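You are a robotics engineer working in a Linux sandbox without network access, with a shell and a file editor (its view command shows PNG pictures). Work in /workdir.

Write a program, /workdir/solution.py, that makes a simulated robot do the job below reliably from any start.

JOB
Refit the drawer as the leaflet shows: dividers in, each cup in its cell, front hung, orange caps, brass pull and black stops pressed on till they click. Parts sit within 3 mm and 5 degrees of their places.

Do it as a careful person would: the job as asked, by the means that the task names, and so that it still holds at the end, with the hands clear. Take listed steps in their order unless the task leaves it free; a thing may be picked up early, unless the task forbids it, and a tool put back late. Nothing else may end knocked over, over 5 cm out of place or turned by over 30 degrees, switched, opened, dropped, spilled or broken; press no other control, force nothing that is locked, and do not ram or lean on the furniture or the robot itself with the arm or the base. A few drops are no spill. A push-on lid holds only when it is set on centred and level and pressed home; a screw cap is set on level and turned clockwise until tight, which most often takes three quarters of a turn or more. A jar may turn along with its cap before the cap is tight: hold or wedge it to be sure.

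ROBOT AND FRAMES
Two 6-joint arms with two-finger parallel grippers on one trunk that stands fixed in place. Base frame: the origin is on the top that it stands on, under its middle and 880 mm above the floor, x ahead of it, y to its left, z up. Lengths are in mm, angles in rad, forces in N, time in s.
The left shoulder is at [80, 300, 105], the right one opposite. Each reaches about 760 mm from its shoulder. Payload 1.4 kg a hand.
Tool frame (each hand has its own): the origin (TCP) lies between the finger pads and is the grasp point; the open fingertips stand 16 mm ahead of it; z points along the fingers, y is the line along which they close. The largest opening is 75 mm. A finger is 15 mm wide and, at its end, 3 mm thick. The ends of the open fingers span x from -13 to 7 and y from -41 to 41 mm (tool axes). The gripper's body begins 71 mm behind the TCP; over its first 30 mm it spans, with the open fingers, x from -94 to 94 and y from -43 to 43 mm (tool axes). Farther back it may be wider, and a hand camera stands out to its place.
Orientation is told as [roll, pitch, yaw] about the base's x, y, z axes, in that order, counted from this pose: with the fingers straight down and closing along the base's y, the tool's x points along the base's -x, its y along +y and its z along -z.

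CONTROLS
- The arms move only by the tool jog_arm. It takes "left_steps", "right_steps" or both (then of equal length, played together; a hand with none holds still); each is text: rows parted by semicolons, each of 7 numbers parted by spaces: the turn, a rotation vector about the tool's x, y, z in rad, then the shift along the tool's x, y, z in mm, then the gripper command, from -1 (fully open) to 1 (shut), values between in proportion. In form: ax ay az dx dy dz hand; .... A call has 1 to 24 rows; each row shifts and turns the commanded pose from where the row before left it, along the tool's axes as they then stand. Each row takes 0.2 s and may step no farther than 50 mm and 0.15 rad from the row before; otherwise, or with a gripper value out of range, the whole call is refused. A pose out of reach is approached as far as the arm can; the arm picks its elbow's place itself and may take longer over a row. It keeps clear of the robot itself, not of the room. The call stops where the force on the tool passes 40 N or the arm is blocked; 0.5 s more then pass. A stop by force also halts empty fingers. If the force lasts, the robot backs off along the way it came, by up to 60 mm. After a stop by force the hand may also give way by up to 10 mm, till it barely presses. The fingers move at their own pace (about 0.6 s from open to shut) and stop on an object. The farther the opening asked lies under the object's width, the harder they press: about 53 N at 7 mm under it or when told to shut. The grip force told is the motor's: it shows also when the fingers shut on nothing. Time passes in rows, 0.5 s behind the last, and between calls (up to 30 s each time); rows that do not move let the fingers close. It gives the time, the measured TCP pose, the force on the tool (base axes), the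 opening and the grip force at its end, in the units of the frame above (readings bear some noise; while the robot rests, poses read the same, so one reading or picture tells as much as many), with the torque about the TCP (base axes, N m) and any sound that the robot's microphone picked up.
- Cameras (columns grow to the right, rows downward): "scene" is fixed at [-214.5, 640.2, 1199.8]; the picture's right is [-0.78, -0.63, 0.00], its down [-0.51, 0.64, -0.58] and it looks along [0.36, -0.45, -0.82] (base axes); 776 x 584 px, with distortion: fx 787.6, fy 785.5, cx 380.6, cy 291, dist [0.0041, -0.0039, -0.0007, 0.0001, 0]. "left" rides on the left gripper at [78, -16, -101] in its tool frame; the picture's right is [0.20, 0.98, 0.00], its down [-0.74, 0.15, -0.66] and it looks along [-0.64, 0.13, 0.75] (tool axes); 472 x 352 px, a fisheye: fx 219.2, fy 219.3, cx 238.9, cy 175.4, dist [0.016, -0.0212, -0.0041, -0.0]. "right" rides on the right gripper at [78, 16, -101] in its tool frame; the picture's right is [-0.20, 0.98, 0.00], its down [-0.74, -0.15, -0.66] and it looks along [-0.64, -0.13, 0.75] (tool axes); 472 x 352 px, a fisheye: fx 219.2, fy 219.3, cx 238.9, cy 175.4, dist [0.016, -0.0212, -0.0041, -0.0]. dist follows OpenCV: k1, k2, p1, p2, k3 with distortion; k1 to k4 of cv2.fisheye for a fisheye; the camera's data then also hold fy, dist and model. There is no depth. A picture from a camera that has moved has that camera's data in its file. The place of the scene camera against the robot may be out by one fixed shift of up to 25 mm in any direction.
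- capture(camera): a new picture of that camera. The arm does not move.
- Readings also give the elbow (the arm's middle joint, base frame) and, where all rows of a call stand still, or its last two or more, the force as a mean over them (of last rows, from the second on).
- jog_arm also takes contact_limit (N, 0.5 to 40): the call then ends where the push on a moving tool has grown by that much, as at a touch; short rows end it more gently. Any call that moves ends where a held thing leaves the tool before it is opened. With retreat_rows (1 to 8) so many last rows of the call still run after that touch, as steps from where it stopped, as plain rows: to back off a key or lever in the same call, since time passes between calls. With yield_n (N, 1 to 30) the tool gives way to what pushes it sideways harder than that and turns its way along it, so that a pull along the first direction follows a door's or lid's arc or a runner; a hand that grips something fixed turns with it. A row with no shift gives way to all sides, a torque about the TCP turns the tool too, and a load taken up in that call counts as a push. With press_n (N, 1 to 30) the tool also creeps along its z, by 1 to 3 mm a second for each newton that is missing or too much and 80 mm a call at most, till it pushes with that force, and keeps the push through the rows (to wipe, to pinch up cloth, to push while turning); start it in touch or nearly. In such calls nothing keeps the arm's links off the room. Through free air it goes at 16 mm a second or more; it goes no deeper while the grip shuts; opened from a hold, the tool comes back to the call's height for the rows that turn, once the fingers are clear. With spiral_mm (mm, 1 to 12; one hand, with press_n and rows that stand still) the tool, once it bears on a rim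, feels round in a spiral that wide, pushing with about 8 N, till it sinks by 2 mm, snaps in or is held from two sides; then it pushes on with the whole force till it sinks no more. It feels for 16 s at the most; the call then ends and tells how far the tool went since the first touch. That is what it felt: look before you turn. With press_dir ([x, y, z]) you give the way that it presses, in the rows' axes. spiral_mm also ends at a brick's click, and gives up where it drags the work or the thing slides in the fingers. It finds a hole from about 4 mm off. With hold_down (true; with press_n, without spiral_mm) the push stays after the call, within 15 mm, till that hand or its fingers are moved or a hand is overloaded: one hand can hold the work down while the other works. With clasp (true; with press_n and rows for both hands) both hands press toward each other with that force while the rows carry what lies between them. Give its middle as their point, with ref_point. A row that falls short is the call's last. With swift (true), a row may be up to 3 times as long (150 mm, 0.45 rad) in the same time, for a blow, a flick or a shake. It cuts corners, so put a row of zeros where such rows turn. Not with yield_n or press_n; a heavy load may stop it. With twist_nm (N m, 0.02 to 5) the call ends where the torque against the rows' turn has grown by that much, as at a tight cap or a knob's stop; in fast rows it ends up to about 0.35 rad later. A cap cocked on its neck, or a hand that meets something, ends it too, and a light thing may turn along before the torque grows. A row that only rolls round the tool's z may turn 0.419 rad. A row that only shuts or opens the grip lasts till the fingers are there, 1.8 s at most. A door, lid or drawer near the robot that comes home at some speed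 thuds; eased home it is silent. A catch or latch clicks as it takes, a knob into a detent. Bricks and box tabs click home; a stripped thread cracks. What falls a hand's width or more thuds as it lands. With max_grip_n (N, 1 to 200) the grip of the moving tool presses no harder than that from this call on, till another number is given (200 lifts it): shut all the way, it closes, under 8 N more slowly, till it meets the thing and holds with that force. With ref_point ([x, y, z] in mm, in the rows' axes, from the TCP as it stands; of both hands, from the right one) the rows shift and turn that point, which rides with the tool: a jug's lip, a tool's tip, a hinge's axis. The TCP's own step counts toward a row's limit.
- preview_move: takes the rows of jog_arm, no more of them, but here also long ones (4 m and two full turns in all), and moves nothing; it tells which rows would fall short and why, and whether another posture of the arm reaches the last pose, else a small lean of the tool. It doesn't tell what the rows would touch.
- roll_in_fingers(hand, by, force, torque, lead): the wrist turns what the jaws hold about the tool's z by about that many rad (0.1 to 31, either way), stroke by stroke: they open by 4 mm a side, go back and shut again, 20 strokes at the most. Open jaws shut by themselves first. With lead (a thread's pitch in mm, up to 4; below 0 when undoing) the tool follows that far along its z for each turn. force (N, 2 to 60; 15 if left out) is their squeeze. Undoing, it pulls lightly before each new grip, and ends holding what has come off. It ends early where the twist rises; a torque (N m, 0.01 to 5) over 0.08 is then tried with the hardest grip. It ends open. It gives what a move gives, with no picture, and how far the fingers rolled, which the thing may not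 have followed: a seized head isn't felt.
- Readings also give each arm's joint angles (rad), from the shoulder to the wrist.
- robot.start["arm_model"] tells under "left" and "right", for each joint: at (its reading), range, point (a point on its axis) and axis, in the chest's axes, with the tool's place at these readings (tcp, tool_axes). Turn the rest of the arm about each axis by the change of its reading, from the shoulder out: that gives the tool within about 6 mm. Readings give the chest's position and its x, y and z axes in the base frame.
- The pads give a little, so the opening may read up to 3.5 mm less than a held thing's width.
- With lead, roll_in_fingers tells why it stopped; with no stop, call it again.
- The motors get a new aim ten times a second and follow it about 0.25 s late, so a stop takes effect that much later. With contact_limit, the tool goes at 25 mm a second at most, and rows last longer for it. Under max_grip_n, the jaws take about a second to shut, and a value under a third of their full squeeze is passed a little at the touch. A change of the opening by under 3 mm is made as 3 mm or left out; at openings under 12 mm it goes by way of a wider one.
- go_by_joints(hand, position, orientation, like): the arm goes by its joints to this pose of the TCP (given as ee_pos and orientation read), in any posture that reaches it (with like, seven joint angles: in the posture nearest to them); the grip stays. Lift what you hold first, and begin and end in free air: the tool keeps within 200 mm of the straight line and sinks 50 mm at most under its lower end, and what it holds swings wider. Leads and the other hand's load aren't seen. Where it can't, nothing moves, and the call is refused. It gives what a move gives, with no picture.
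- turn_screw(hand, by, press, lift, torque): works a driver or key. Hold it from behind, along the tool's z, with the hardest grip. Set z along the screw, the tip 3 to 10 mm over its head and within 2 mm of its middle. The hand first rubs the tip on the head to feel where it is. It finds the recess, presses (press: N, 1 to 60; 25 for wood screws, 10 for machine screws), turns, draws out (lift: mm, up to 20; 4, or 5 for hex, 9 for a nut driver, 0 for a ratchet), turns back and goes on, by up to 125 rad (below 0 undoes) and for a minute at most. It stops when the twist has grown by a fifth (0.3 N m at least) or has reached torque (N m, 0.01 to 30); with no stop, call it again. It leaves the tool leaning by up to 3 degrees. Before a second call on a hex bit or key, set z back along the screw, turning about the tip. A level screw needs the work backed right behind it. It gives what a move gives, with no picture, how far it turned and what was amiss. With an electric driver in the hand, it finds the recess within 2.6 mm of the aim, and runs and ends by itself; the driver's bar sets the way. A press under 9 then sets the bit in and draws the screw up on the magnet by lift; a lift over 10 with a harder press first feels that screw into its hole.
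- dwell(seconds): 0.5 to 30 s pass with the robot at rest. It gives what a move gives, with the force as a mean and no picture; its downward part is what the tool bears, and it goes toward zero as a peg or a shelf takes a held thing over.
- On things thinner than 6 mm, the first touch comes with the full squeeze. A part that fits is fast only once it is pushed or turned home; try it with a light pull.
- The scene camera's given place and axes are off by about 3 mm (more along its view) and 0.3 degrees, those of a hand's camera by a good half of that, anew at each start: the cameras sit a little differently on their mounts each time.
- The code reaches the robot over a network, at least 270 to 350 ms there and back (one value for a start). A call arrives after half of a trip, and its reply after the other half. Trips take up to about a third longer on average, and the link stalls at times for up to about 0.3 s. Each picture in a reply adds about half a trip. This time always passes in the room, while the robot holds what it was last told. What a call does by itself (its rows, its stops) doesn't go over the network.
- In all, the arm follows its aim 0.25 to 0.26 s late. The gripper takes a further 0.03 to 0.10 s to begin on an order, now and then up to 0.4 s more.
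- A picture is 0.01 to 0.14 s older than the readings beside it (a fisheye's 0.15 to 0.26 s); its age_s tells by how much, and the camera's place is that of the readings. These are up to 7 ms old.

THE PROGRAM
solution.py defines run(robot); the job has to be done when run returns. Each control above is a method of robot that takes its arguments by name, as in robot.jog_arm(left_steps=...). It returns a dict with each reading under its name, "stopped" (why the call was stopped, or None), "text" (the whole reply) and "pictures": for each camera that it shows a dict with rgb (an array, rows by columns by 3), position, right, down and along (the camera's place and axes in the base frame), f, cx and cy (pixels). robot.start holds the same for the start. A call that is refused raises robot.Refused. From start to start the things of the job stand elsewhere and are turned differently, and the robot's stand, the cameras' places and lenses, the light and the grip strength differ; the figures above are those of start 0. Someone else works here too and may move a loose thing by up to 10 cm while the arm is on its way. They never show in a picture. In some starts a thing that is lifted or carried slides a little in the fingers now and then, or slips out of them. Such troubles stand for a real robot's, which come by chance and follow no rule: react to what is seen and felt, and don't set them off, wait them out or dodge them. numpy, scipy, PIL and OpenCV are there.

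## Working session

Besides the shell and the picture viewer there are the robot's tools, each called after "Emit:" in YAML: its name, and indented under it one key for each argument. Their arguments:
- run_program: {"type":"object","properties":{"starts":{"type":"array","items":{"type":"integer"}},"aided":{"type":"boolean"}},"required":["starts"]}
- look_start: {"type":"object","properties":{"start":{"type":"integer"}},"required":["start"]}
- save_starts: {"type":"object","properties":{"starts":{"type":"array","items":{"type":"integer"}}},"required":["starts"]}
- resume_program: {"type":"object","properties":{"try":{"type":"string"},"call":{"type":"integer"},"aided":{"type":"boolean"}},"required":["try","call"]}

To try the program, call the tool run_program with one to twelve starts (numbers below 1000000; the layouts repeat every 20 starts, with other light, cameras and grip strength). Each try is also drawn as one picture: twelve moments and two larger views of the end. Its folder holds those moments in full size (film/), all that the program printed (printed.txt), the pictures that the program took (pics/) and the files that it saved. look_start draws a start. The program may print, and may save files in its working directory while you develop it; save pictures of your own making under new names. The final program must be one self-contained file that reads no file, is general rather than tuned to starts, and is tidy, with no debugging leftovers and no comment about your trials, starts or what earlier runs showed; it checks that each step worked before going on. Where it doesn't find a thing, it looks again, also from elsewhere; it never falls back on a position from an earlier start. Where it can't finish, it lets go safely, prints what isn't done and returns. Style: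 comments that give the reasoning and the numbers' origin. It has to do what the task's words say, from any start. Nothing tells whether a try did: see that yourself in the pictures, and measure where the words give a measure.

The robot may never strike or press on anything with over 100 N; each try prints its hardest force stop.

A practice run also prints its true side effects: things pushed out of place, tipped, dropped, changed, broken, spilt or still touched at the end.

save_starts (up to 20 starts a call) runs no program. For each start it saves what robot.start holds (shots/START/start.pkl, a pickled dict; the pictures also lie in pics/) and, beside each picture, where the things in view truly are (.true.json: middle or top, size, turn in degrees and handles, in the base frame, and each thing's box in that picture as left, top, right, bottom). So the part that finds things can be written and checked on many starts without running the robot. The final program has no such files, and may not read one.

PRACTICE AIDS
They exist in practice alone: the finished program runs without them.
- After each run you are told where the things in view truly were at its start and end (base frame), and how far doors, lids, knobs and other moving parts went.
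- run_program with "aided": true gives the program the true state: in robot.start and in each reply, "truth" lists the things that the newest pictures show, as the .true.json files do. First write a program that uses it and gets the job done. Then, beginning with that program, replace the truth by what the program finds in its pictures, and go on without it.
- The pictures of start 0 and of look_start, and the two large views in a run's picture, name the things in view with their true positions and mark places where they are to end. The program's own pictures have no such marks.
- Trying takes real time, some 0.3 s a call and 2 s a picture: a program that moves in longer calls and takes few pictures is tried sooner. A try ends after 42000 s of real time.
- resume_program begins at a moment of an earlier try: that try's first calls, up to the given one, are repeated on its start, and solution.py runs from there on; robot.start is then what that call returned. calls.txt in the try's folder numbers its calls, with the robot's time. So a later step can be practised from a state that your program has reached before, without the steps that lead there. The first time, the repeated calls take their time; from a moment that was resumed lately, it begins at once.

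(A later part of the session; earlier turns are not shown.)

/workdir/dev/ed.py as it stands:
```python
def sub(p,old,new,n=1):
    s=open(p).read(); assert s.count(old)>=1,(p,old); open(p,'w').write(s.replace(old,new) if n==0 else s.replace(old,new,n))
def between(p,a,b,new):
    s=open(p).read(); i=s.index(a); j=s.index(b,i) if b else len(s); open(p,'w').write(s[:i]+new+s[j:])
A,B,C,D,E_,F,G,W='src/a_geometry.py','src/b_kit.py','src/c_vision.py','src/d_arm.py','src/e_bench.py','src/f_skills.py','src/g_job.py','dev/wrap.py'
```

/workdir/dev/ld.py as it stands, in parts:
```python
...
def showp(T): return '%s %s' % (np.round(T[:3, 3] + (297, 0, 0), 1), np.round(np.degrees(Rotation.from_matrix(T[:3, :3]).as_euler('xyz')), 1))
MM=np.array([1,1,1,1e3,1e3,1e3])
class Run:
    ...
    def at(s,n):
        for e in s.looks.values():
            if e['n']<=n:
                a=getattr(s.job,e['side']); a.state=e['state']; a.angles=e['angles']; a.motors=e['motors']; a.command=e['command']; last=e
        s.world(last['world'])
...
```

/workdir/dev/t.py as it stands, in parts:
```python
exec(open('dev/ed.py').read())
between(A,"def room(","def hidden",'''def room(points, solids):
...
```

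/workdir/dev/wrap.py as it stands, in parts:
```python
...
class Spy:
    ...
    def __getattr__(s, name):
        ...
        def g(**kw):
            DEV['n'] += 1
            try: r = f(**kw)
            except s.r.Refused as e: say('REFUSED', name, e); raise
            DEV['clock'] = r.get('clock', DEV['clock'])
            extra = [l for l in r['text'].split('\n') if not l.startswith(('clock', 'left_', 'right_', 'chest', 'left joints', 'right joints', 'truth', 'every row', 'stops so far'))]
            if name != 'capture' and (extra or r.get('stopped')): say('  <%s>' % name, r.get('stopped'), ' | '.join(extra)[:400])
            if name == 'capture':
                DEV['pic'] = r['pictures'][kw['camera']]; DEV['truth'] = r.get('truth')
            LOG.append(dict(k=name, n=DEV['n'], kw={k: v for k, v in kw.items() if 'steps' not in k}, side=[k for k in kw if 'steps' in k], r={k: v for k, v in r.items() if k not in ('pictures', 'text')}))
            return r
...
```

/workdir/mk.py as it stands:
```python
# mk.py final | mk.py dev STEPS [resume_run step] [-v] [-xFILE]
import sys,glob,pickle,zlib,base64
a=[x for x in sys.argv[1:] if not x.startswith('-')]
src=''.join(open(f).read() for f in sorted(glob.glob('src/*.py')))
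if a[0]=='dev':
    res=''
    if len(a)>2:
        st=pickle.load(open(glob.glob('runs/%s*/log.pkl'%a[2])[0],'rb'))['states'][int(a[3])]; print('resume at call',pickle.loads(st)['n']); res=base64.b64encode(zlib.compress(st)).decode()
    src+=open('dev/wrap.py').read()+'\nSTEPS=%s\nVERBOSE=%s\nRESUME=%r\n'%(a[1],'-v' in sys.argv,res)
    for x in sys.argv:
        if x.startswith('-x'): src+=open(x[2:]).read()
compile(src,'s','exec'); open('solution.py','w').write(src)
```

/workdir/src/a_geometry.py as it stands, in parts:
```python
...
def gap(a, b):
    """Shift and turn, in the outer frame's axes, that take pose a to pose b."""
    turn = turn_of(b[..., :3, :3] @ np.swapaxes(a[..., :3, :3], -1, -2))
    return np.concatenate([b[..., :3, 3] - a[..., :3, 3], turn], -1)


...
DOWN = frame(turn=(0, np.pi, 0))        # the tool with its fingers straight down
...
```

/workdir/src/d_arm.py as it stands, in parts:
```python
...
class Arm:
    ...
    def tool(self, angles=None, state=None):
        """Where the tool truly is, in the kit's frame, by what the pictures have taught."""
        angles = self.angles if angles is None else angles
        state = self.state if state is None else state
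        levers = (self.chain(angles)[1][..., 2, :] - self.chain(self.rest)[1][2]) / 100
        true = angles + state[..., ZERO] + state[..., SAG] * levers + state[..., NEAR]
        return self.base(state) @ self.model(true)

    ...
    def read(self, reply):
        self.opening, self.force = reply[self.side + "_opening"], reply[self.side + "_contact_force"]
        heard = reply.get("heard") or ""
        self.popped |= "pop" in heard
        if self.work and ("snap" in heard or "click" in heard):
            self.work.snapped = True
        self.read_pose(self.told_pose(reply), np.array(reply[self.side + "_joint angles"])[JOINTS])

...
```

```bash
cd /workdir && sed -n '/^\[693 /,/^\[730 /p' runs/039_start122/out.txt | cut -c1-170; cat > /tmp/q.py <<'EOF'
import sys; sys.argv=['x']
exec(open('/workdir/dev/ld.py').read())
R=Run('039_start122')
for e in R.log:
    if e['k']=='follow' and 694<=e['n']<=727:
        R.at(e['n']); a=R.job.right
        print(e['n'],showp(a.tool(e['aim'])@DOWN),np.round(gap(a.tool(e['aim']),a.tool(e['q1']))*MM,1),np.round((e['q1']-e['aim'])*1e3))
EOF
python3 /tmp/q.py
```

```text
[693 1273s] grip right orange cap pick [ 279.4 -180.1   35.8] [  0.   22.2 -64.7] w 16 place [  82.1 -113.8   19.7] [   0.    22.2 -164.2] RELAY
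[693 1273s] PICK orange cap
[694 1294s]  opening r 25 -> 25.0
[694 1294s]  headroom 0 -> 60
[695 1294s]  route r to [ 279.4 -180.1  125.8] [  0.   22.2 -64.7] ok
[699 1303s]  look r [0.5] 1 innov [-0.35  0.3  -0.88 -1.29 -0.17  0.96]
[699 1303s]  search orange cap 1 fit 0.51 moved [-0.46  0.03 -0.13 -2.38 -0.42  1.45] at [ 277.1 -176.4   15.9] [-0.1 -0.   0.1]
[701 1308s] SETBACK the fingers do not come down over the orange cap
[703 1312s] route r to [ 296.5 -298.5  157.8] [ 0.4 -5.9 -0.1] ok
[705 1316s] grip right orange cap pick [ 278.9 -180.8   35.3] [ -0.   25.1 -68. ] w 16 place [  62.7 -115.7   19.4] [   0.    25.2 -157. ] RELAY
[705 1316s] PICK orange cap
[706 1333s]  opening r 25 -> 25.0
[706 1333s]  headroom 0 -> 60
[707 1333s]  route r to [ 278.9 -180.8  125.7] [ -0.   25.1 -68. ] ok
[711 1342s]  look r [0.5] 1 innov [-0.07 -0.59 -0.05  0.82  1.37 -2.88]
[711 1342s]  search orange cap 1 fit 0.45 moved [ 2.42  0.69  0.   -0.02 -0.03 -0.  ] at [ 279.6 -175.7   15.9] [-0.1 -0.   0.1]
[713 1348s] SETBACK the fingers do not come down over the orange cap
[715 1351s] route r to [ 296.4 -298.7  157.8] [ 0.5 -5.9 -0.2] ok
[717 1355s] grip right orange cap pick [ 281.2 -179.3   35.6] [ -0.   21.8 -66.7] w 16 place [ 104.2 -112.7   19.7] [   0.    22.  -174.4] RELAY
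[717 1355s] PICK orange cap
[718 1371s]  opening r 25 -> 25.0
[718 1371s]  headroom 0 -> 60
[719 1371s]  route r to [ 281.2 -179.3  125.7] [ -0.   21.8 -66.7] ok
[723 1381s]  look r [0.51] 1 innov [-0.6   0.18 -0.85 -1.6  -2.85  1.28]
[723 1381s]  search orange cap 1 fit 0.58 moved [-1.94 -0.42  0.    0.01 -0.02  0.  ] at [ 277.6 -176.1   15.9] [-0.1 -0.   0.1]
[726 1388s]  opening r 0 -> 14.6
[726 1388s]  headroom 38 -> 88
[727 1391s] SET_DOWN
[728 1391s]  route r to [ 102.2 -112.9   55.1] [  -0.    21.3 -174.4] ok
[732 1406s]  look r [0.42] 1 innov [ 0.32 -0.28  0.14 -4.39 -4.48 -1.74]
[732 1406s]  measure orange cap 1 fit 0.44 moved [-0.3   0.11  0.07 -0.04  0.2  -0.  ] at [ 108.2 -114.    17.7] [   0.3   -0.4 -107.7]
[733 1411s]  follow r push 0 err [  1  -8 -14  21   5   3] xyz [ 0.1  1.1  4.9  3.6 -4.2 -1.8] z -0.1 Fz 8
[733 1411s]  RELEASE
[735 1414s]   opening r 25 -> 24.7
[737 1417s]  look r [0.43] 1 innov [0.51 0.95 1.36 3.47 3.49 3.77]
[737 1417s]  search orange cap 1 fit 0.50 moved [ 0.21  0.36  0.   -0.06  0.04  0.  ] at [ 108.6 -110.7    0. ] [  -0.    -0.  -107.7]
[738 1417s] route r to [ 296.1 -299.5  159.2] [ 0.3 -6.  -0.2] ok
[741 1431s]  opening r 36 -> 35.5
[744 1431s]    <preview_move> None right hand would fall short: row 8, 9, 10 (row 8: the arm would meet the robot's body; short by 21.0 mm and 0.105 rad; no clear posture
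[745 1431s]    <preview_move> None right hand would fall short: row 8, 9, 10 (row 8: the arm would meet the robot's body; short by 16.0 mm and 0.07 rad; no clear posture 
[746 1431s]    <preview_move> None right hand would fall short: row 8, 9, 10 (row 8: the arm would meet the robot's body; short by 11.0 mm and 0.052 rad; no clear posture
[747 1431s]    <preview_move> None right hand would fall short: row 8, 9, 10 (row 8: the arm would meet the robot's body; short by 5.0 mm and 0.017 rad; no clear posture 
[748 1431s]    <preview_move> None right hand would fall short: row 9, 10 (row 9: the arm would meet the robot's body; short by 29.0 mm and 0.14 rad; no clear posture rea
[749 1431s]    <preview_move> None right hand would fall short: row 7, 8, 9, 10 (row 7: the arm would meet the robot's body; short by 15.0 mm and 0.07 rad; no clear postu
[750 1431s]    <preview_move> None right hand would fall short: row 7, 8, 9, 10 (row 7: the arm would meet the robot's body; short by 11.0 mm and 0.052 rad; no clear post
[751 1431s]    <preview_move> None right hand would fall short: row 7, 8, 9, 10 (row 7: the arm would meet the robot's body; short by 7.0 mm and 0.035 rad; no clear postu
[752 1431s]    <preview_move> None right hand would fall short: row 8, 9, 10 (row 8: the arm would meet the robot's body; short by 33.0 mm and 0.157 rad; no clear posture
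[753 1431s]    <preview_move> None right hand would fall short: row 8, 9, 10 (row 8: the arm would meet the robot's body; short by 29.0 mm and 0.14 rad; no clear posture 
[754 1431s]    <preview_move> None right hand would fall short: row 6, 7, 8, 9, 10 (row 6: the arm would meet the robot's body; short by 19.0 mm and 0.105 rad; no clear p
[755 1431s]    <preview_move> None right hand would fall short: row 6, 7, 8, 9, 10 (row 6: the arm would meet the robot's body; short by 17.0 mm and 0.087 rad; no clear p
[756 1431s]    <preview_move> None right hand would fall short: row 6, 7, 8, 9, 10 (row 6: the arm would meet the robot's body; short by 14.0 mm and 0.07 rad; no clear po
[757 1431s]    <preview_move> None right hand would fall short: row 6, 7, 8, 9, 10 (row 6: the arm would meet the robot's body; short by 13.0 mm and 0.07 rad; no clear po
[758 1431s]    <preview_move> None right hand would fall short: row 6, 7, 8, 9, 10 (row 6: the arm would meet the robot's body; short by 10.0 mm and 0.052 rad; no clear p
[759 1431s]    <preview_move> None right hand would fall short: row 10 (row 10: the arm would meet the robot's body; short by 25.0 mm and 0.0 rad; another posture of the 
[761 1431s] grip left orange cap pick [ 109.1 -109.2   20.4] [  -0.    -8.6 -107.7] w 16 place [208.6 126.8 109. ] [  0.   -8.6 -30. ] final
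[761 1431s] PICK orange cap
[762 1438s]  opening l 36 -> 36.0
[762 1438s]  headroom 0 -> 30
[763 1438s]  route l to [ 109.1 -109.2   79.8] [  -0.    -8.6 -107.7] ok
[768 1452s]  look l [0.41] 1 innov [ 0.18  0.84 -0.07  0.51  0.17  1.21]
[768 1452s]  search orange cap 1 fit 0.62 moved [ 0.1  -1.2  -0.04 -0.06  0.01 -0.  ] at [ 108.7 -111.9   -0. ] [  -0.    -0.  -107.7]
[771 1459s]  opening l 0 -> 14.6
[772 1462s] INSERT
[773 1462s]  route l to [208.  127.2 150.9] [  0.   -8.4 -30. ] ok
[775 1469s]  look l [0.48] 1 innov [ 0.67 -0.23 -0.85 -1.44 -0.86  3.91]
[775 1469s]  measure orange cap 1 fit 0.38 moved [ 0.24 -0.11  0.23  0.03  0.05  0.  ] at [210.6 123.7 129.9] [  0.   -0.  -29.5]
[775 1469s]  ALIGN
[777 1472s]   look l [0.47] 1 innov [-0.01  0.62 -0.26  1.35  1.21 -3.99]
[777 1472s]   measure orange cap 1 fit 0.54 moved [ 0.47 -0.36  0.5  -0.01 -0.1   0.  ] at [210.1 124.6 104. ] [ -0.2  -0.1 -30.2]
[778 1477s]   follow l push 0 err [ 0  1 -2 -2  1 -4] xyz [ 0.9 -0.4  0.4 -1.2 -3.3 -4.3] z 93.4 Fz 2
[779 1477s]   look l [0.46] 1 innov [ 0.11  0.28  0.03  1.12  0.11 -0.7 ]
[779 1477s]   measure orange cap 1 fit 0.56 moved [-0.09  0.04 -0.08 -0.03 -0.11 -0.  ] at [210.9 125.9  93.3] [  0.1  -0.2 -30.3]
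[780 1479s]   follow l push 8 err [-1  1  2 -4  1 -4] xyz [ 0.7  0.  -0.6  0.4 -2.3 -3.4] z 90.0 Fz 9
[780 1479s]  SINK True offset [0.73 0.03 1.41] [1.41 1.41]
[780 1479s]  RELEASE
[782 1482s]   opening l 25 -> 24.7
[784 1484s]  look l [0.5] 1 innov [-0.17  0.33  0.53  0.46  1.68  0.45]
[784 1484s]  search orange cap 1 fit 0.57 moved [-0.65  0.58  2.61 -1.63 -2.41 -0.  ] at [210.1 126.6  92.6] [  0.1  -0.3 -30.2]
[784 1484s] CHECK yes
[785 1484s] route l to [293.5 299.5 158.9] [-0.4 -6.1 -0.2] ok
[786 1488s] PRESS orange cap
[787 1490s]  opening l 0 -> 0.0
[788 1490s]  route l to [209.6 126.3 150.6] [  0.   0. -30.] ok
[791 1496s]  look l [0.48] 1 innov [-0.48  0.06 -0.77 -0.06 -2.27 -0.58]
[793 1500s]  look l [0.48] 1 innov [-0.32  0.17 -0.25 -0.97 -1.99  0.41]
[794 1504s]  follow l push 0 err [ 1  0 -1  1  5  0] xyz [ 0.6  0.4  0.3  2.9 -4.1 -1.1] z 120.9 Fz 5
[795 1506s]  follow l push 6 err [1 0 1 0 4 0] xyz [ 0.2  0.5 -0.1  3.1 -2.5 -1.1] z 120.5 Fz 4
[796 1508s]  follow l push 10 err [ 1  0  1 -1  4  0] xyz [ 0.4  0.4 -0.2  2.6 -3.1 -1.1] z 120.4 Fz 9
[797 1510s]  follow l push 14 err [ 1  0  1 -2  4  0] xyz [ 0.5  0.2 -0.3  2.6 -3.1 -1.1] z 120.3 Fz 10
[798 1512s]  follow l push 18 err [ 1  1  1 -2  4  0] xyz [ 0.7  0.1 -0.5  2.6 -3.1 -1.1] z 120.1 Fz 15
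[799 1514s]  follow l push 22 err [ 1  4  0 -2  4  0] xyz [ 0.7  0.  -1.   4.1 -1.5 -1.1] z 119.6 Fz 17
[800 1516s]  follow l push 26 err [ 1  4  1 -3  5  0] xyz [ 0.9 -0.  -1.2  4.1 -2.5 -1.1] z 119.4 Fz 19
[801 1518s]     <jog_arm> None heard: snap
[801 1518s]  follow l push 30 err [  1   3   6 -10   5   0] xyz [ 1.2 -0.1 -2.4  3.4 -3.8 -1.1] z 118.2 Fz 24
[803 1522s] === STEP 14 real 682
[804 1522s] route l to [294.  299.3 158.9] [-0.3 -6.3 -0.2] ok
[806 1527s]  opening r 60.4 -> 60.7
[807 1527s]    <preview_move> None right hand would fall short: row 10 (row 10: the arm would meet the robot's body; short by 33.0 mm and 0.0 rad; no clear posture reache
[808 1527s]    <preview_move> None right hand would fall short: row 10 (row 10: the arm would meet the robot's body; short by 22.0 mm and 0.0 rad; no clear posture reache
[810 1527s]    <preview_move> None right hand would fall short: row 10 (row 10: the arm would meet the robot's body; short by 22.0 mm and 0.0 rad; no clear posture reache
[812 1527s]    <preview_move> None right hand would fall short: row 9, 10 (row 9: the arm would meet the robot's body; short by 3.0 mm and 0.035 rad; no clear posture rea
[813 1527s]    <preview_move> None right hand would fall short: row 10 (row 10: the arm would meet the robot's body; short by 32.0 mm and 0.0 rad; no clear posture reache
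[814 1527s]    <preview_move> None right hand would fall short: row 10 (row 10: the arm would meet the robot's body; short by 22.0 mm and 0.0 rad; no clear posture reache
[816 1527s]    <preview_move> None right hand would fall short: row 10 (row 10: the arm would meet the robot's body; short by 36.0 mm and 0.017 rad; no clear posture reac
[817 1527s]    <preview_move> None right hand would fall short: row 10 (row 10: the arm would meet the robot's body; short by 29.0 mm and 0.0 rad; no clear posture reache
[818 1527s]    <preview_move> None right hand would fall short: row 10 (row 10: the arm would meet the robot's body; short by 19.0 mm and 0.0 rad; no clear posture reache
[820 1527s]    <preview_move> None right hand would fall short: row 10 (row 10: the arm would meet the robot's body; short by 29.0 mm and 0.0 rad; no clear posture reache
[821 1527s]    <preview_move> None right hand would fall short: row 10 (row 10: the arm would meet the robot's body; short by 19.0 mm and 0.0 rad; no clear posture reache
[823 1527s]    <preview_move> None right hand would fall short: row 9, 10 (row 9: the arm would meet the robot's body; short by 7.0 mm and 0.07 rad; no clear posture reac
[824 1527s]    <preview_move> None right hand would fall short: row 10 (row 10: the arm would meet the robot's body; short by 37.0 mm and 0.017 rad; no clear posture reac
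[825 1527s]    <preview_move> None right hand would fall short: row 10 (row 10: the arm would meet the robot's body; short by 29.0 mm and 0.0 rad; no clear posture reache
[826 1527s]    <preview_move> None right hand would fall short: row 10 (row 10: the arm would meet the robot's body; short by 20.0 mm and 0.0 rad; no clear posture reache
[828 1527s]    <preview_move> None right hand would fall short: row 9, 10 (row 9: the arm would meet the robot's body; short by 5.0 mm and 0.052 rad; no clear posture rea
[829 1527s]    <preview_move> None right hand would fall short: row 10 (row 10: the arm would meet the robot's body; short by 35.0 mm and 0.0 rad; no clear posture reache
[830 1527s]    <preview_move> None right hand would fall short: row 10 (row 10: the arm would meet the robot's body; short by 26.0 mm and 0.0 rad; no clear posture reache
[831 1527s]    <preview_move> None right hand would fall short: row 10 (row 10: the arm would meet the robot's body; short by 16.0 mm and 0.0 rad; no clear posture reache
[833 1527s]    <preview_move> None right hand would fall short: row 10 (row 10: the arm would meet the robot's body; short by 35.0 mm and 0.0 rad; no clear posture reache
[834 1527s]    <preview_move> None right hand would fall short: row 10 (row 10: the arm would meet the robot's body; short by 26.0 mm and 0.0 rad; no clear posture reache
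[835 1527s]    <preview_move> None right hand would fall short: row 10 (row 10: the arm would meet the robot's body; short by 16.0 mm and 0.0 rad; no clear posture reache
[837 1527s]    <preview_move> None right hand would fall short: row 9, 10 (row 9: the arm would meet the robot's body; short by 11.0 mm and 0.105 rad; no clear posture re
[838 1527s]    <preview_move> None right hand would fall short: row 9, 10 (row 9: the arm would meet the robot's body; short by 5.0 mm and 0.052 rad; no clear posture rea
[839 1527s]    <preview_move> None right hand would fall short: row 10 (row 10: the arm would meet the robot's body; short by 35.0 mm and 0.0 rad; no clear posture reache
[840 1527s]    <preview_move> None right hand would fall short: row 10 (row 10: the arm would meet the robot's body; short by 26.0 mm and 0.0 rad; no clear posture reache
[841 1527s]    <preview_move> None right hand would fall short: row 10 (row 10: the arm would meet the robot's body; short by 15.0 mm and 0.0 rad; no clear posture reache
[842 1527s]    <preview_move> None right hand would fall short: row 9, 10 (row 9: the arm would meet the robot's body; short by 9.0 mm and 0.122 rad; no clear posture rea
[843 1527s]    <preview_move> None right hand would fall short: row 9, 10 (row 9: the arm would meet the robot's body; short by 4.0 mm and 0.052 rad; no clear posture rea
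[844 1527s]    <preview_move> None right hand would fall short: row 10 (row 10: the arm would meet the robot's body; short by 35.0 mm and 0.0 rad; no clear posture reache
[845 1527s]    <preview_move> None right hand would fall short: row 10 (row 10: the arm would meet the robot's body; short by 22.0 mm and 0.0 rad; no clear posture reache
[847 1527s]    <preview_move> None right hand would fall short: row 9, 10 (row 9: the arm would meet the robot's body; short by 14.0 mm and 0.157 rad; no clear posture re
[848 1527s]    <preview_move> None right hand would fall short: row 9, 10 (row 9: the arm would meet the robot's body; short by 9.0 mm and 0.122 rad; no clear posture rea
[849 1527s]    <preview_move> None right hand would fall short: row 9, 10 (row 9: the arm would meet the robot's body; short by 4.0 mm and 0.052 rad; no clear posture rea
[850 1527s]    <preview_move> None right hand would fall short: row 10 (row 10: the arm would meet the robot's body; short by 35.0 mm and 0.0 rad; no clear posture reache
[851 1527s]    <preview_move> None right hand would fall short: row 10 (row 10: the arm would meet the robot's body; short by 23.0 mm and 0.0 rad; no clear posture reache
[852 1527s]    <preview_move> None right hand would fall short: row 9, 10 (row 9: the arm would meet the robot's body; short by 4.0 mm and 0.052 rad; no clear posture rea
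[853 1527s]    <preview_move> None right hand would fall short: row 10 (row 10: the arm would meet the robot's body; short by 35.0 mm and 0.0 rad; no clear posture reache
< truncated lines 136-652 >
...t the robot's body; short by 14.0 mm and 0.052 rad; no clear postur
[1504 1938s]    <preview_move> None right hand would fall short: row 8, 9, 10 (row 8: the arm would meet the robot's body; short by 12.0 mm and 0.052 rad; no clear postur
[1505 1938s]    <preview_move> None right hand would fall short: row 6, 7, 8, 9, 10 (row 6: the arm would meet the robot's body; short by 9.0 mm and 0.052 rad; no clear p
[1506 1938s]    <preview_move> None right hand would fall short: row 6, 7, 8, 9, 10 (row 6: the arm would meet the robot's body; short by 7.0 mm and 0.035 rad; no clear p
[1507 1938s]    <preview_move> None right hand would fall short: row 6, 7, 8, 9, 10 (row 6: the arm would meet the robot's body; short by 6.0 mm and 0.035 rad; no clear p
[1508 1938s]    <preview_move> None right hand would fall short: row 6, 7, 8, 9, 10 (row 6: the arm would meet the robot's body; short by 5.0 mm and 0.035 rad; no clear p
[1509 1938s]    <preview_move> None right hand would fall short: row 6, 7, 8, 9, 10 (row 6: the arm would meet the robot's body; short by 3.0 mm and 0.017 rad; no clear p
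[1512 1938s]    <preview_move> None right hand would fall short: row 8, 9, 10 (row 8: the arm would meet the robot's body; short by 13.0 mm and 0.122 rad; no clear postur
[1513 1938s]    <preview_move> None right hand would fall short: row 8, 9, 10 (row 8: the arm would meet the robot's body; short by 13.0 mm and 0.122 rad; no clear postur
[1514 1938s]    <preview_move> None right hand would fall short: row 8, 9, 10 (row 8: the arm would meet the robot's body; short by 12.0 mm and 0.105 rad; no clear postur
[1515 1938s]    <preview_move> None right hand would fall short: row 8, 9, 10 (row 8: the arm would meet the robot's body; short by 9.0 mm and 0.087 rad; no clear posture
[1516 1938s]    <preview_move> None right hand would fall short: row 10 (row 10: the arm would meet the robot's body; short by 26.0 mm and 0.0 rad; no clear posture reach
[1518 1938s]    <preview_move> None right hand would fall short: row 10 (row 10: the arm would meet the robot's body; short by 32.0 mm and 0.0 rad; no clear posture reach
[1519 1938s]    <preview_move> None right hand would fall short: row 10 (row 10: the arm would meet the robot's body; short by 25.0 mm and 0.0 rad; no clear posture reach
[1521 1938s] grip right black stop pick [ 249.6 -306.2   36.6] [ 0. -0.  0.] w 18 place [ 78.7 117.4  20.5] [ -0.   -0.  107.3] RELAY
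[1521 1938s] PICK black stop
[1522 1960s]  opening r 38 -> 37.9
[1523 1960s]  route r to [ 249.6 -306.2   63.9] [ 0. -0.  0.] ok
[1526 1966s]  look r [0.44] 1 innov [-0.03 -0.02 -0.76 -1.62  1.5   1.25]
[1526 1966s]  search black stop 1 fit 0.68 moved [ 0.44 -0.13 -0.44  0.97 -2.85 -0.49] at [ 250.1 -306.3   15.6] [ 0.1 -0.2 -0. ]
[1529 1972s]  opening r 0 -> 13.7
[1530 1975s] SET_DOWN
[1531 1975s]  route r to [ 78.7 117.6  56.6] [  0.    0.1 107.3] ok
[1535 1987s]  look r [0.47] 1 innov [ 0.22  0.47  0.8  -0.42  1.03  0.43]
[1535 1987s]  measure black stop 1 fit 0.47 moved [-1.61  0.24  0.26 -0.09 -0.04 -0.  ] at [ 77.  118.9  21.3] [ -0.2  -0.2 107.2]
[1536 1992s]  follow r push 0 err [ 2 -8 -5  9  0  2] xyz [-1.  -0.1  4.6  4.4  0.3 -0.4] z -0.4 Fz 5
[1536 1992s]  RELEASE
[1538 1995s]   opening r 27 -> 26.6
[1540 1998s]  look r [0.46] 1 innov [ 0.9   0.69 -0.21 -2.8  -1.15  0.66]
[1540 1998s]  search black stop 1 fit 0.69 moved [ 0.39  0.72 -0.04  0.11  0.04 -0.  ] at [ 78.1 118.1  -0. ] [  0.   -0.  107.2]
[1541 1998s] route r to [ 295.8 -299.2  157.5] [ 0.4 -5.7 -0.1] ok
[1544 2009s]  opening l 38 -> 37.9
[1545 2009s]    <preview_move> None left hand would fall short: row 9, 10 (row 9: the arm would meet the robot's body; short by 17.0 mm and 0.244 rad; no clear posture re
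[1546 2009s]    <preview_move> None left hand would fall short: row 9, 10 (row 9: the arm would meet the robot's body; short by 17.0 mm and 0.227 rad; no clear posture re
[1547 2009s]    <preview_move> None left hand would fall short: row 9, 10 (row 9: the arm would meet the robot's body; short by 17.0 mm and 0.227 rad; no clear posture re
[1548 2009s]    <preview_move> None left hand would fall short: row 9, 10 (row 9: the arm would meet the robot's body; short by 18.0 mm and 0.244 rad; no clear posture re
[1549 2009s]    <preview_move> None left hand would fall short: row 9, 10 (row 9: the arm would meet the robot's body; short by 19.0 mm and 0.244 rad; no clear posture re
[1551 2009s]    <preview_move> None left hand would fall short: row 8, 9, 10 (row 8: the arm would meet the robot's body; short by 7.0 mm and 0.052 rad; no clear posture 
[1552 2009s]    <preview_move> None left hand would fall short: row 9, 10 (row 9: the arm would meet the robot's body; short by 31.0 mm and 0.192 rad; no clear posture re
[1553 2009s]    <preview_move> None left hand would fall short: row 9, 10 (row 9: the arm would meet the robot's body; short by 24.0 mm and 0.157 rad; no clear posture re
[1554 2009s]    <preview_move> None left hand would fall short: row 9, 10 (row 9: the arm would meet the robot's body; short by 16.0 mm and 0.105 rad; no clear posture re
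[1555 2009s]    <preview_move> None left hand would fall short: row 9, 10 (row 9: the arm would meet the robot's body; short by 8.0 mm and 0.052 rad; no clear posture rea
[1556 2009s]    <preview_move> None left hand would fall short: row 7, 8, 9, 10 (row 7: the arm would meet the robot's body; short by 4.0 mm and 0.017 rad; no clear postu
[1557 2009s]    <preview_move> None left hand would fall short: row 8, 9, 10 (row 8: the arm would meet the robot's body; short by 31.0 mm and 0.209 rad; no clear posture
[1558 2009s]    <preview_move> None left hand would fall short: row 8, 9, 10 (row 8: the arm would meet the robot's body; short by 27.0 mm and 0.175 rad; no clear posture
[1559 2009s]    <preview_move> None left hand would fall short: row 8, 9, 10 (row 8: the arm would meet the robot's body; short by 23.0 mm and 0.14 rad; no clear posture 
[1560 2009s]    <preview_move> None left hand would fall short: row 8, 9, 10 (row 8: the arm would meet the robot's body; short by 16.0 mm and 0.105 rad; no clear posture
[1561 2009s]    <preview_move> None left hand would fall short: row 7, 8, 9, 10 (row 7: the arm would meet the robot's body; short by 27.0 mm and 0.175 rad; no clear post
[1562 2009s]    <preview_move> None left hand would fall short: row 7, 8, 9, 10 (row 7: the arm would meet the robot's body; short by 24.0 mm and 0.157 rad; no clear post
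[1563 2009s]    <preview_move> None left hand would fall short: row 7, 8, 9, 10 (row 7: the arm would meet the robot's body; short by 20.0 mm and 0.122 rad; no clear post
[1564 2009s]    <preview_move> None left hand would fall short: row 7, 8, 9, 10 (row 7: the arm would meet the robot's body; short by 17.0 mm and 0.105 rad; no clear post
[1565 2009s]    <preview_move> None left hand would fall short: row 7, 8, 9, 10 (row 7: the arm would meet the robot's body; short by 13.0 mm and 0.07 rad; no clear postu
[1566 2009s]    <preview_move> None left hand would fall short: row 6, 7, 8, 9, 10 (row 6: the arm would meet the robot's body; short by 28.0 mm and 0.192 rad; no clear p
[1567 2009s]    <preview_move> None left hand would fall short: row 6, 7, 8, 9, 10 (row 6: the arm would meet the robot's body; short by 25.0 mm and 0.157 rad; no clear p
[1568 2009s]    <preview_move> None left hand would fall short: row 6, 7, 8, 9, 10 (row 6: the arm would meet the robot's body; short by 23.0 mm and 0.157 rad; no clear p
[1569 2009s]    <preview_move> None left hand would fall short: row 6, 7, 8, 9, 10 (row 6: the arm would meet the robot's body; short by 21.0 mm and 0.14 rad; no clear po
[1570 2009s]    <preview_move> None left hand would fall short: row 6, 7, 8, 9, 10 (row 6: the arm would meet the robot's body; short by 19.0 mm and 0.122 rad; no clear p
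[1571 2009s]    <preview_move> None left hand would fall short: row 10 (row 10: the arm would meet the robot's body; short by 17.0 mm and 0.0 rad; no clear posture reache
[1572 2009s]    <preview_move> None left hand would fall short: row 10 (row 10: the arm would meet the robot's body; short by 10.0 mm and 0.0 rad; no clear posture reache
[1574 2009s]    <preview_move> None left hand would fall short: row 9, 10 (row 9: the arm would meet the robot's body; short by 20.0 mm and 0.087 rad; no clear posture re
[1575 2009s]    <preview_move> None left hand would fall short: row 9, 10 (row 9: the arm would meet the robot's body; short by 13.0 mm and 0.052 rad; no clear posture re
[1576 2009s]    <preview_move> None left hand would fall short: row 9, 10 (row 9: the arm would meet the robot's body; short by 7.0 mm and 0.035 rad; no clear posture rea
[1577 2009s]    <preview_move> None left hand would fall short: row 10 (row 10: the arm would meet the robot's body; short by 33.0 mm and 0.0 rad; no clear posture reache
[1578 2009s]    <preview_move> None left hand would fall short: row 10 (row 10: the arm would meet the robot's body; short by 27.0 mm and 0.0 rad; no clear posture reache
[1579 2009s]    <preview_move> None left hand would fall short: row 8, 9, 10 (row 8: the arm would meet the robot's body; short by 23.0 mm and 0.105 rad; no clear posture
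[1580 2009s]    <preview_move> None left hand would fall short: row 8, 9, 10 (row 8: the arm would meet the robot's body; short by 17.0 mm and 0.087 rad; no clear posture
[1581 2009s]    <preview_move> None left hand would fall short: row 8, 9, 10 (row 8: the arm would meet the robot's body; short by 12.0 mm and 0.052 rad; no clear posture
[1582 2009s]    <preview_move> None left hand would fall short: row 8, 9, 10 (row 8: the arm would meet the robot's body; short by 7.0 mm and 0.035 rad; no clear posture 
[1583 2009s]    <preview_move> None left hand would fall short: row 9, 10 (row 9: the arm would meet the robot's body; short by 32.0 mm and 0.157 rad; no clear posture re
[1584 2009s]    <preview_move> None left hand would fall short: row 7, 8, 9, 10 (row 7: the arm would meet the robot's body; short by 16.0 mm and 0.07 rad; no clear postu
[1585 2009s]    <preview_move> None left hand would fall short: row 7, 8, 9, 10 (row 7: the arm would meet the robot's body; short by 13.0 mm and 0.07 rad; no clear postu
[1586 2009s]    <preview_move> None left hand would fall short: row 7, 8, 9, 10 (row 7: the arm would meet the robot's body; short by 9.0 mm and 0.035 rad; no clear postu
[1587 2009s]    <preview_move> None left hand would fall short: row 7, 8, 9, 10 (row 7: the arm would meet the robot's body; short by 6.0 mm and 0.035 rad; no clear postu
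[1588 2009s]    <preview_move> None left hand would fall short: row 8, 9, 10 (row 8: the arm would meet the robot's body; short by 35.0 mm and 0.157 rad; no clear posture
[1589 2009s]    <preview_move> None left hand would fall short: row 6, 7, 8, 9, 10 (row 6: the arm would meet the robot's body; short by 19.0 mm and 0.105 rad; no clear p
[1590 2009s]    <preview_move> None left hand would fall short: row 6, 7, 8, 9, 10 (row 6: the arm would meet the robot's body; short by 19.0 mm and 0.105 rad; no clear p
[1591 2009s]    <preview_move> None left hand would fall short: row 6, 7, 8, 9, 10 (row 6: the arm would meet the robot's body; short by 17.0 mm and 0.087 rad; no clear p
[1592 2009s]    <preview_move> None left hand would fall short: row 6, 7, 8, 9, 10 (row 6: the arm would meet the robot's body; short by 17.0 mm and 0.087 rad; no clear p
[1593 2009s]    <preview_move> None left hand would fall short: row 6, 7, 8, 9, 10 (row 6: the arm would meet the robot's body; short by 14.0 mm and 0.07 rad; no clear po
[1595 2009s]    <preview_move> None left hand would fall short: row 10 (row 10: the arm would meet the robot's body; short by 7.0 mm and 0.0 rad; no clear posture reaches
[1597 2009s]    <preview_move> None left hand would fall short: row 10 (row 10: the arm would meet the robot's body; short by 23.0 mm and 0.0 rad; no clear posture reache
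[1598 2009s]    <preview_move> None left hand would fall short: row 10 (row 10: the arm would meet the robot's body; short by 20.0 mm and 0.0 rad; no clear posture reache
[1599 2009s]    <preview_move> None left hand would fall short: row 10 (row 10: the arm would meet the robot's body; short by 17.0 mm and 0.0 rad; no clear posture reache
[1600 2009s]    <preview_move> None left hand would fall short: row 10 (row 10: the arm would meet the robot's body; short by 13.0 mm and 0.0 rad; no clear posture reache
[1601 2009s]    <preview_move> None left hand would fall short: row 10 (row 10: the arm would meet the robot's body; short by 10.0 mm and 0.0 rad; no clear posture reache
[1602 2009s] grip left black stop pick [ 73.5 119.2  19.4] [  0.  -25.8 -12.8] w 18 place [401.8 124.1 105.2] [  0.  -25.8 -60. ] final
[1602 2009s] PICK black stop
[1603 2027s]  opening l 38 -> 37.9
[1604 2027s]  route l to [ 73.5 119.2  47.8] [  0.  -25.8 -12.8] ok
[1607 2036s]  look l [0.37] 1 innov [ 0.82  0.12 -0.34 -1.47 -1.67  3.79]
[1607 2036s]  search black stop 1 fit 0.71 moved [ 1.42 -1.46 -0.25  0.62  3.42 -0.02] at [ 79.6 116.7  -0.3] [  0.2  -0.1 107.2]
[1610 2043s]  opening l 0 -> 13.4
[1611 2046s] INSERT
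[1612 2046s]  route l to [401.2 125.2 147.1] [ -0. -26. -60.] ok
[1615 2054s]  look l [0.49] 1 innov [ 0.23 -0.62 -0.07 -0.69 -2.31 -4.24]
[1615 2054s]  measure black stop 1 fit 0.42 moved [ 0.4   0.21  0.12 -0.06 -0.02 -0.  ] at [404.4 119.3 127.1] [-0.3 -0.3 59.3]
[1615 2054s]  ALIGN
[1617 2058s]   look l [0.47] 1 innov [ 0.08 -0.09 -0.14 -0.34 -0.23  0.11]
[1617 2058s]   measure black stop 1 fit 0.59 moved [ 0.32  0.3  -0.06 -0.04 -0.   -0.  ] at [404.3 119.5  98.3] [-0.  -0.2 60. ]
[1618 2063s]   follow l push 0 err [  0  -2 -17  17   1  -1] xyz [ 0.3  0.1  4.9  0.2 -2.6 -0.5] z 93.9 Fz 6
[1619 2065s]   follow l push 3 err [  0  -2 -15  14   2  -1] xyz [ 0.6  0.2  4.6  0.8 -4.  -0. ] z 93.6 Fz 8
[1620 2065s]   look l [0.47] 1 innov [-0.4  -0.33 -0.16 -2.41 -0.22  2.85]
[1620 2065s]   measure black stop 1 fit 0.54 moved [ 0.37  0.16  0.16 -0.06 -0.02 -0.  ] at [405.1 120.1  93.7] [-0.2 -0.1 60.1]
[1621 2067s]      <jog_arm> None heard: snap
[1621 2067s]   follow l push 8 err [  0   6   5 -10   0   3] xyz [ 0.9 -0.4 -3.1 -0.   1.7  2.9] z 84.7 Fz 8
[1621 2067s]  SINK True offset [ 0.93 -0.43 -1.11] [-1.11 -1.11]
[1621 2067s]  RELEASE
[1623 2070s]   opening l 27 -> 26.9
[1625 2073s]  look l [0.5] 1 innov [-0.44  0.29  0.33  2.55  1.87  0.86]
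[1625 2073s]  search black stop 1 fit 0.68 moved [-0.05 -0.63  0.29  0.74 -0.87  0.01] at [405.1 118.9  85. ] [ 0.1 -0.  60.2]
[1625 2073s] CHECK yes
[1626 2073s] route l to [297. 280. 160.] [ -0.  -11.5 -57.3] ok
[1628 2077s] route r to [ 297. -280.  160.] [ -0.  -11.5  57.3] ok
[1629 2081s] END real 1585Traceback (most recent call last):
  File "/tmp/q.py", line 3, in <module>
    R=Run('039_start122')
  File "<string>", line 13, in __init__
  File "<string>", line 1988, in __init__
  File "<string>", line 1170, in __init__
  File "<string>", line 779, in __init__
KeyError: 'left'
```

```bash
cd /workdir && python3 - <<'EOF'
exec(open('dev/ed.py').read())
sub(W,"if name != 'capture' and (extra or r.get('stopped')):","if name not in ('capture', 'preview_move') and (extra or r.get('stopped')):")
EOF
python3 mk.py dev 'range(17)'; cat dev/brief.py
```

```text
# one line per step
import sys,re,glob
for d in sorted(glob.glob('runs/%s*'%sys.argv[1])):
    try: t=open(d+'/out.txt').read()
    except: continue
    print('##',d[5:])
    for blk in re.split(r'(?=\[\d+ \d+s\] === STEP)',t)[1:]:
        m=re.match(r'\[(\d+) (\d+)s\] === STEP (\d+)',blk); 
        if m[3]=='0' and 'SETBACK' not in blk: continue
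        g=re.findall(r'grip (l|r)\w+ (.*?) pick.*(final|RELAY)',blk)
        ev=[]
        for l in blk.split('\n'):
            w=l.split('] ',1)[-1].strip()
            if w.startswith('SINK'): ev.append('ok' if 'True' in w else 'NO')
            elif w.startswith('STIR'): ev.append('stir')
            elif w.startswith('SETBACK'): ev.append('{'+w[8:60]+'}')
            elif w.startswith('FIND'): ev.append('FIND')
            elif 'heard' in w: ev.append('<'+w.split('heard:')[1][:25]+'>')
            elif w.startswith('TAMP'): ev.append('tamp')
            elif w.startswith('CHECK'): ev.append(w[5:40])
            elif w.startswith('Traceback'): ev.append('EXC')
        print(' %2s @%s %s %s | %s'%(m[3],m[1],g[0][1] if g else '',''.join(a+('' if c=='final' else '>') for a,b,c in g),' '.join(ev)))
```

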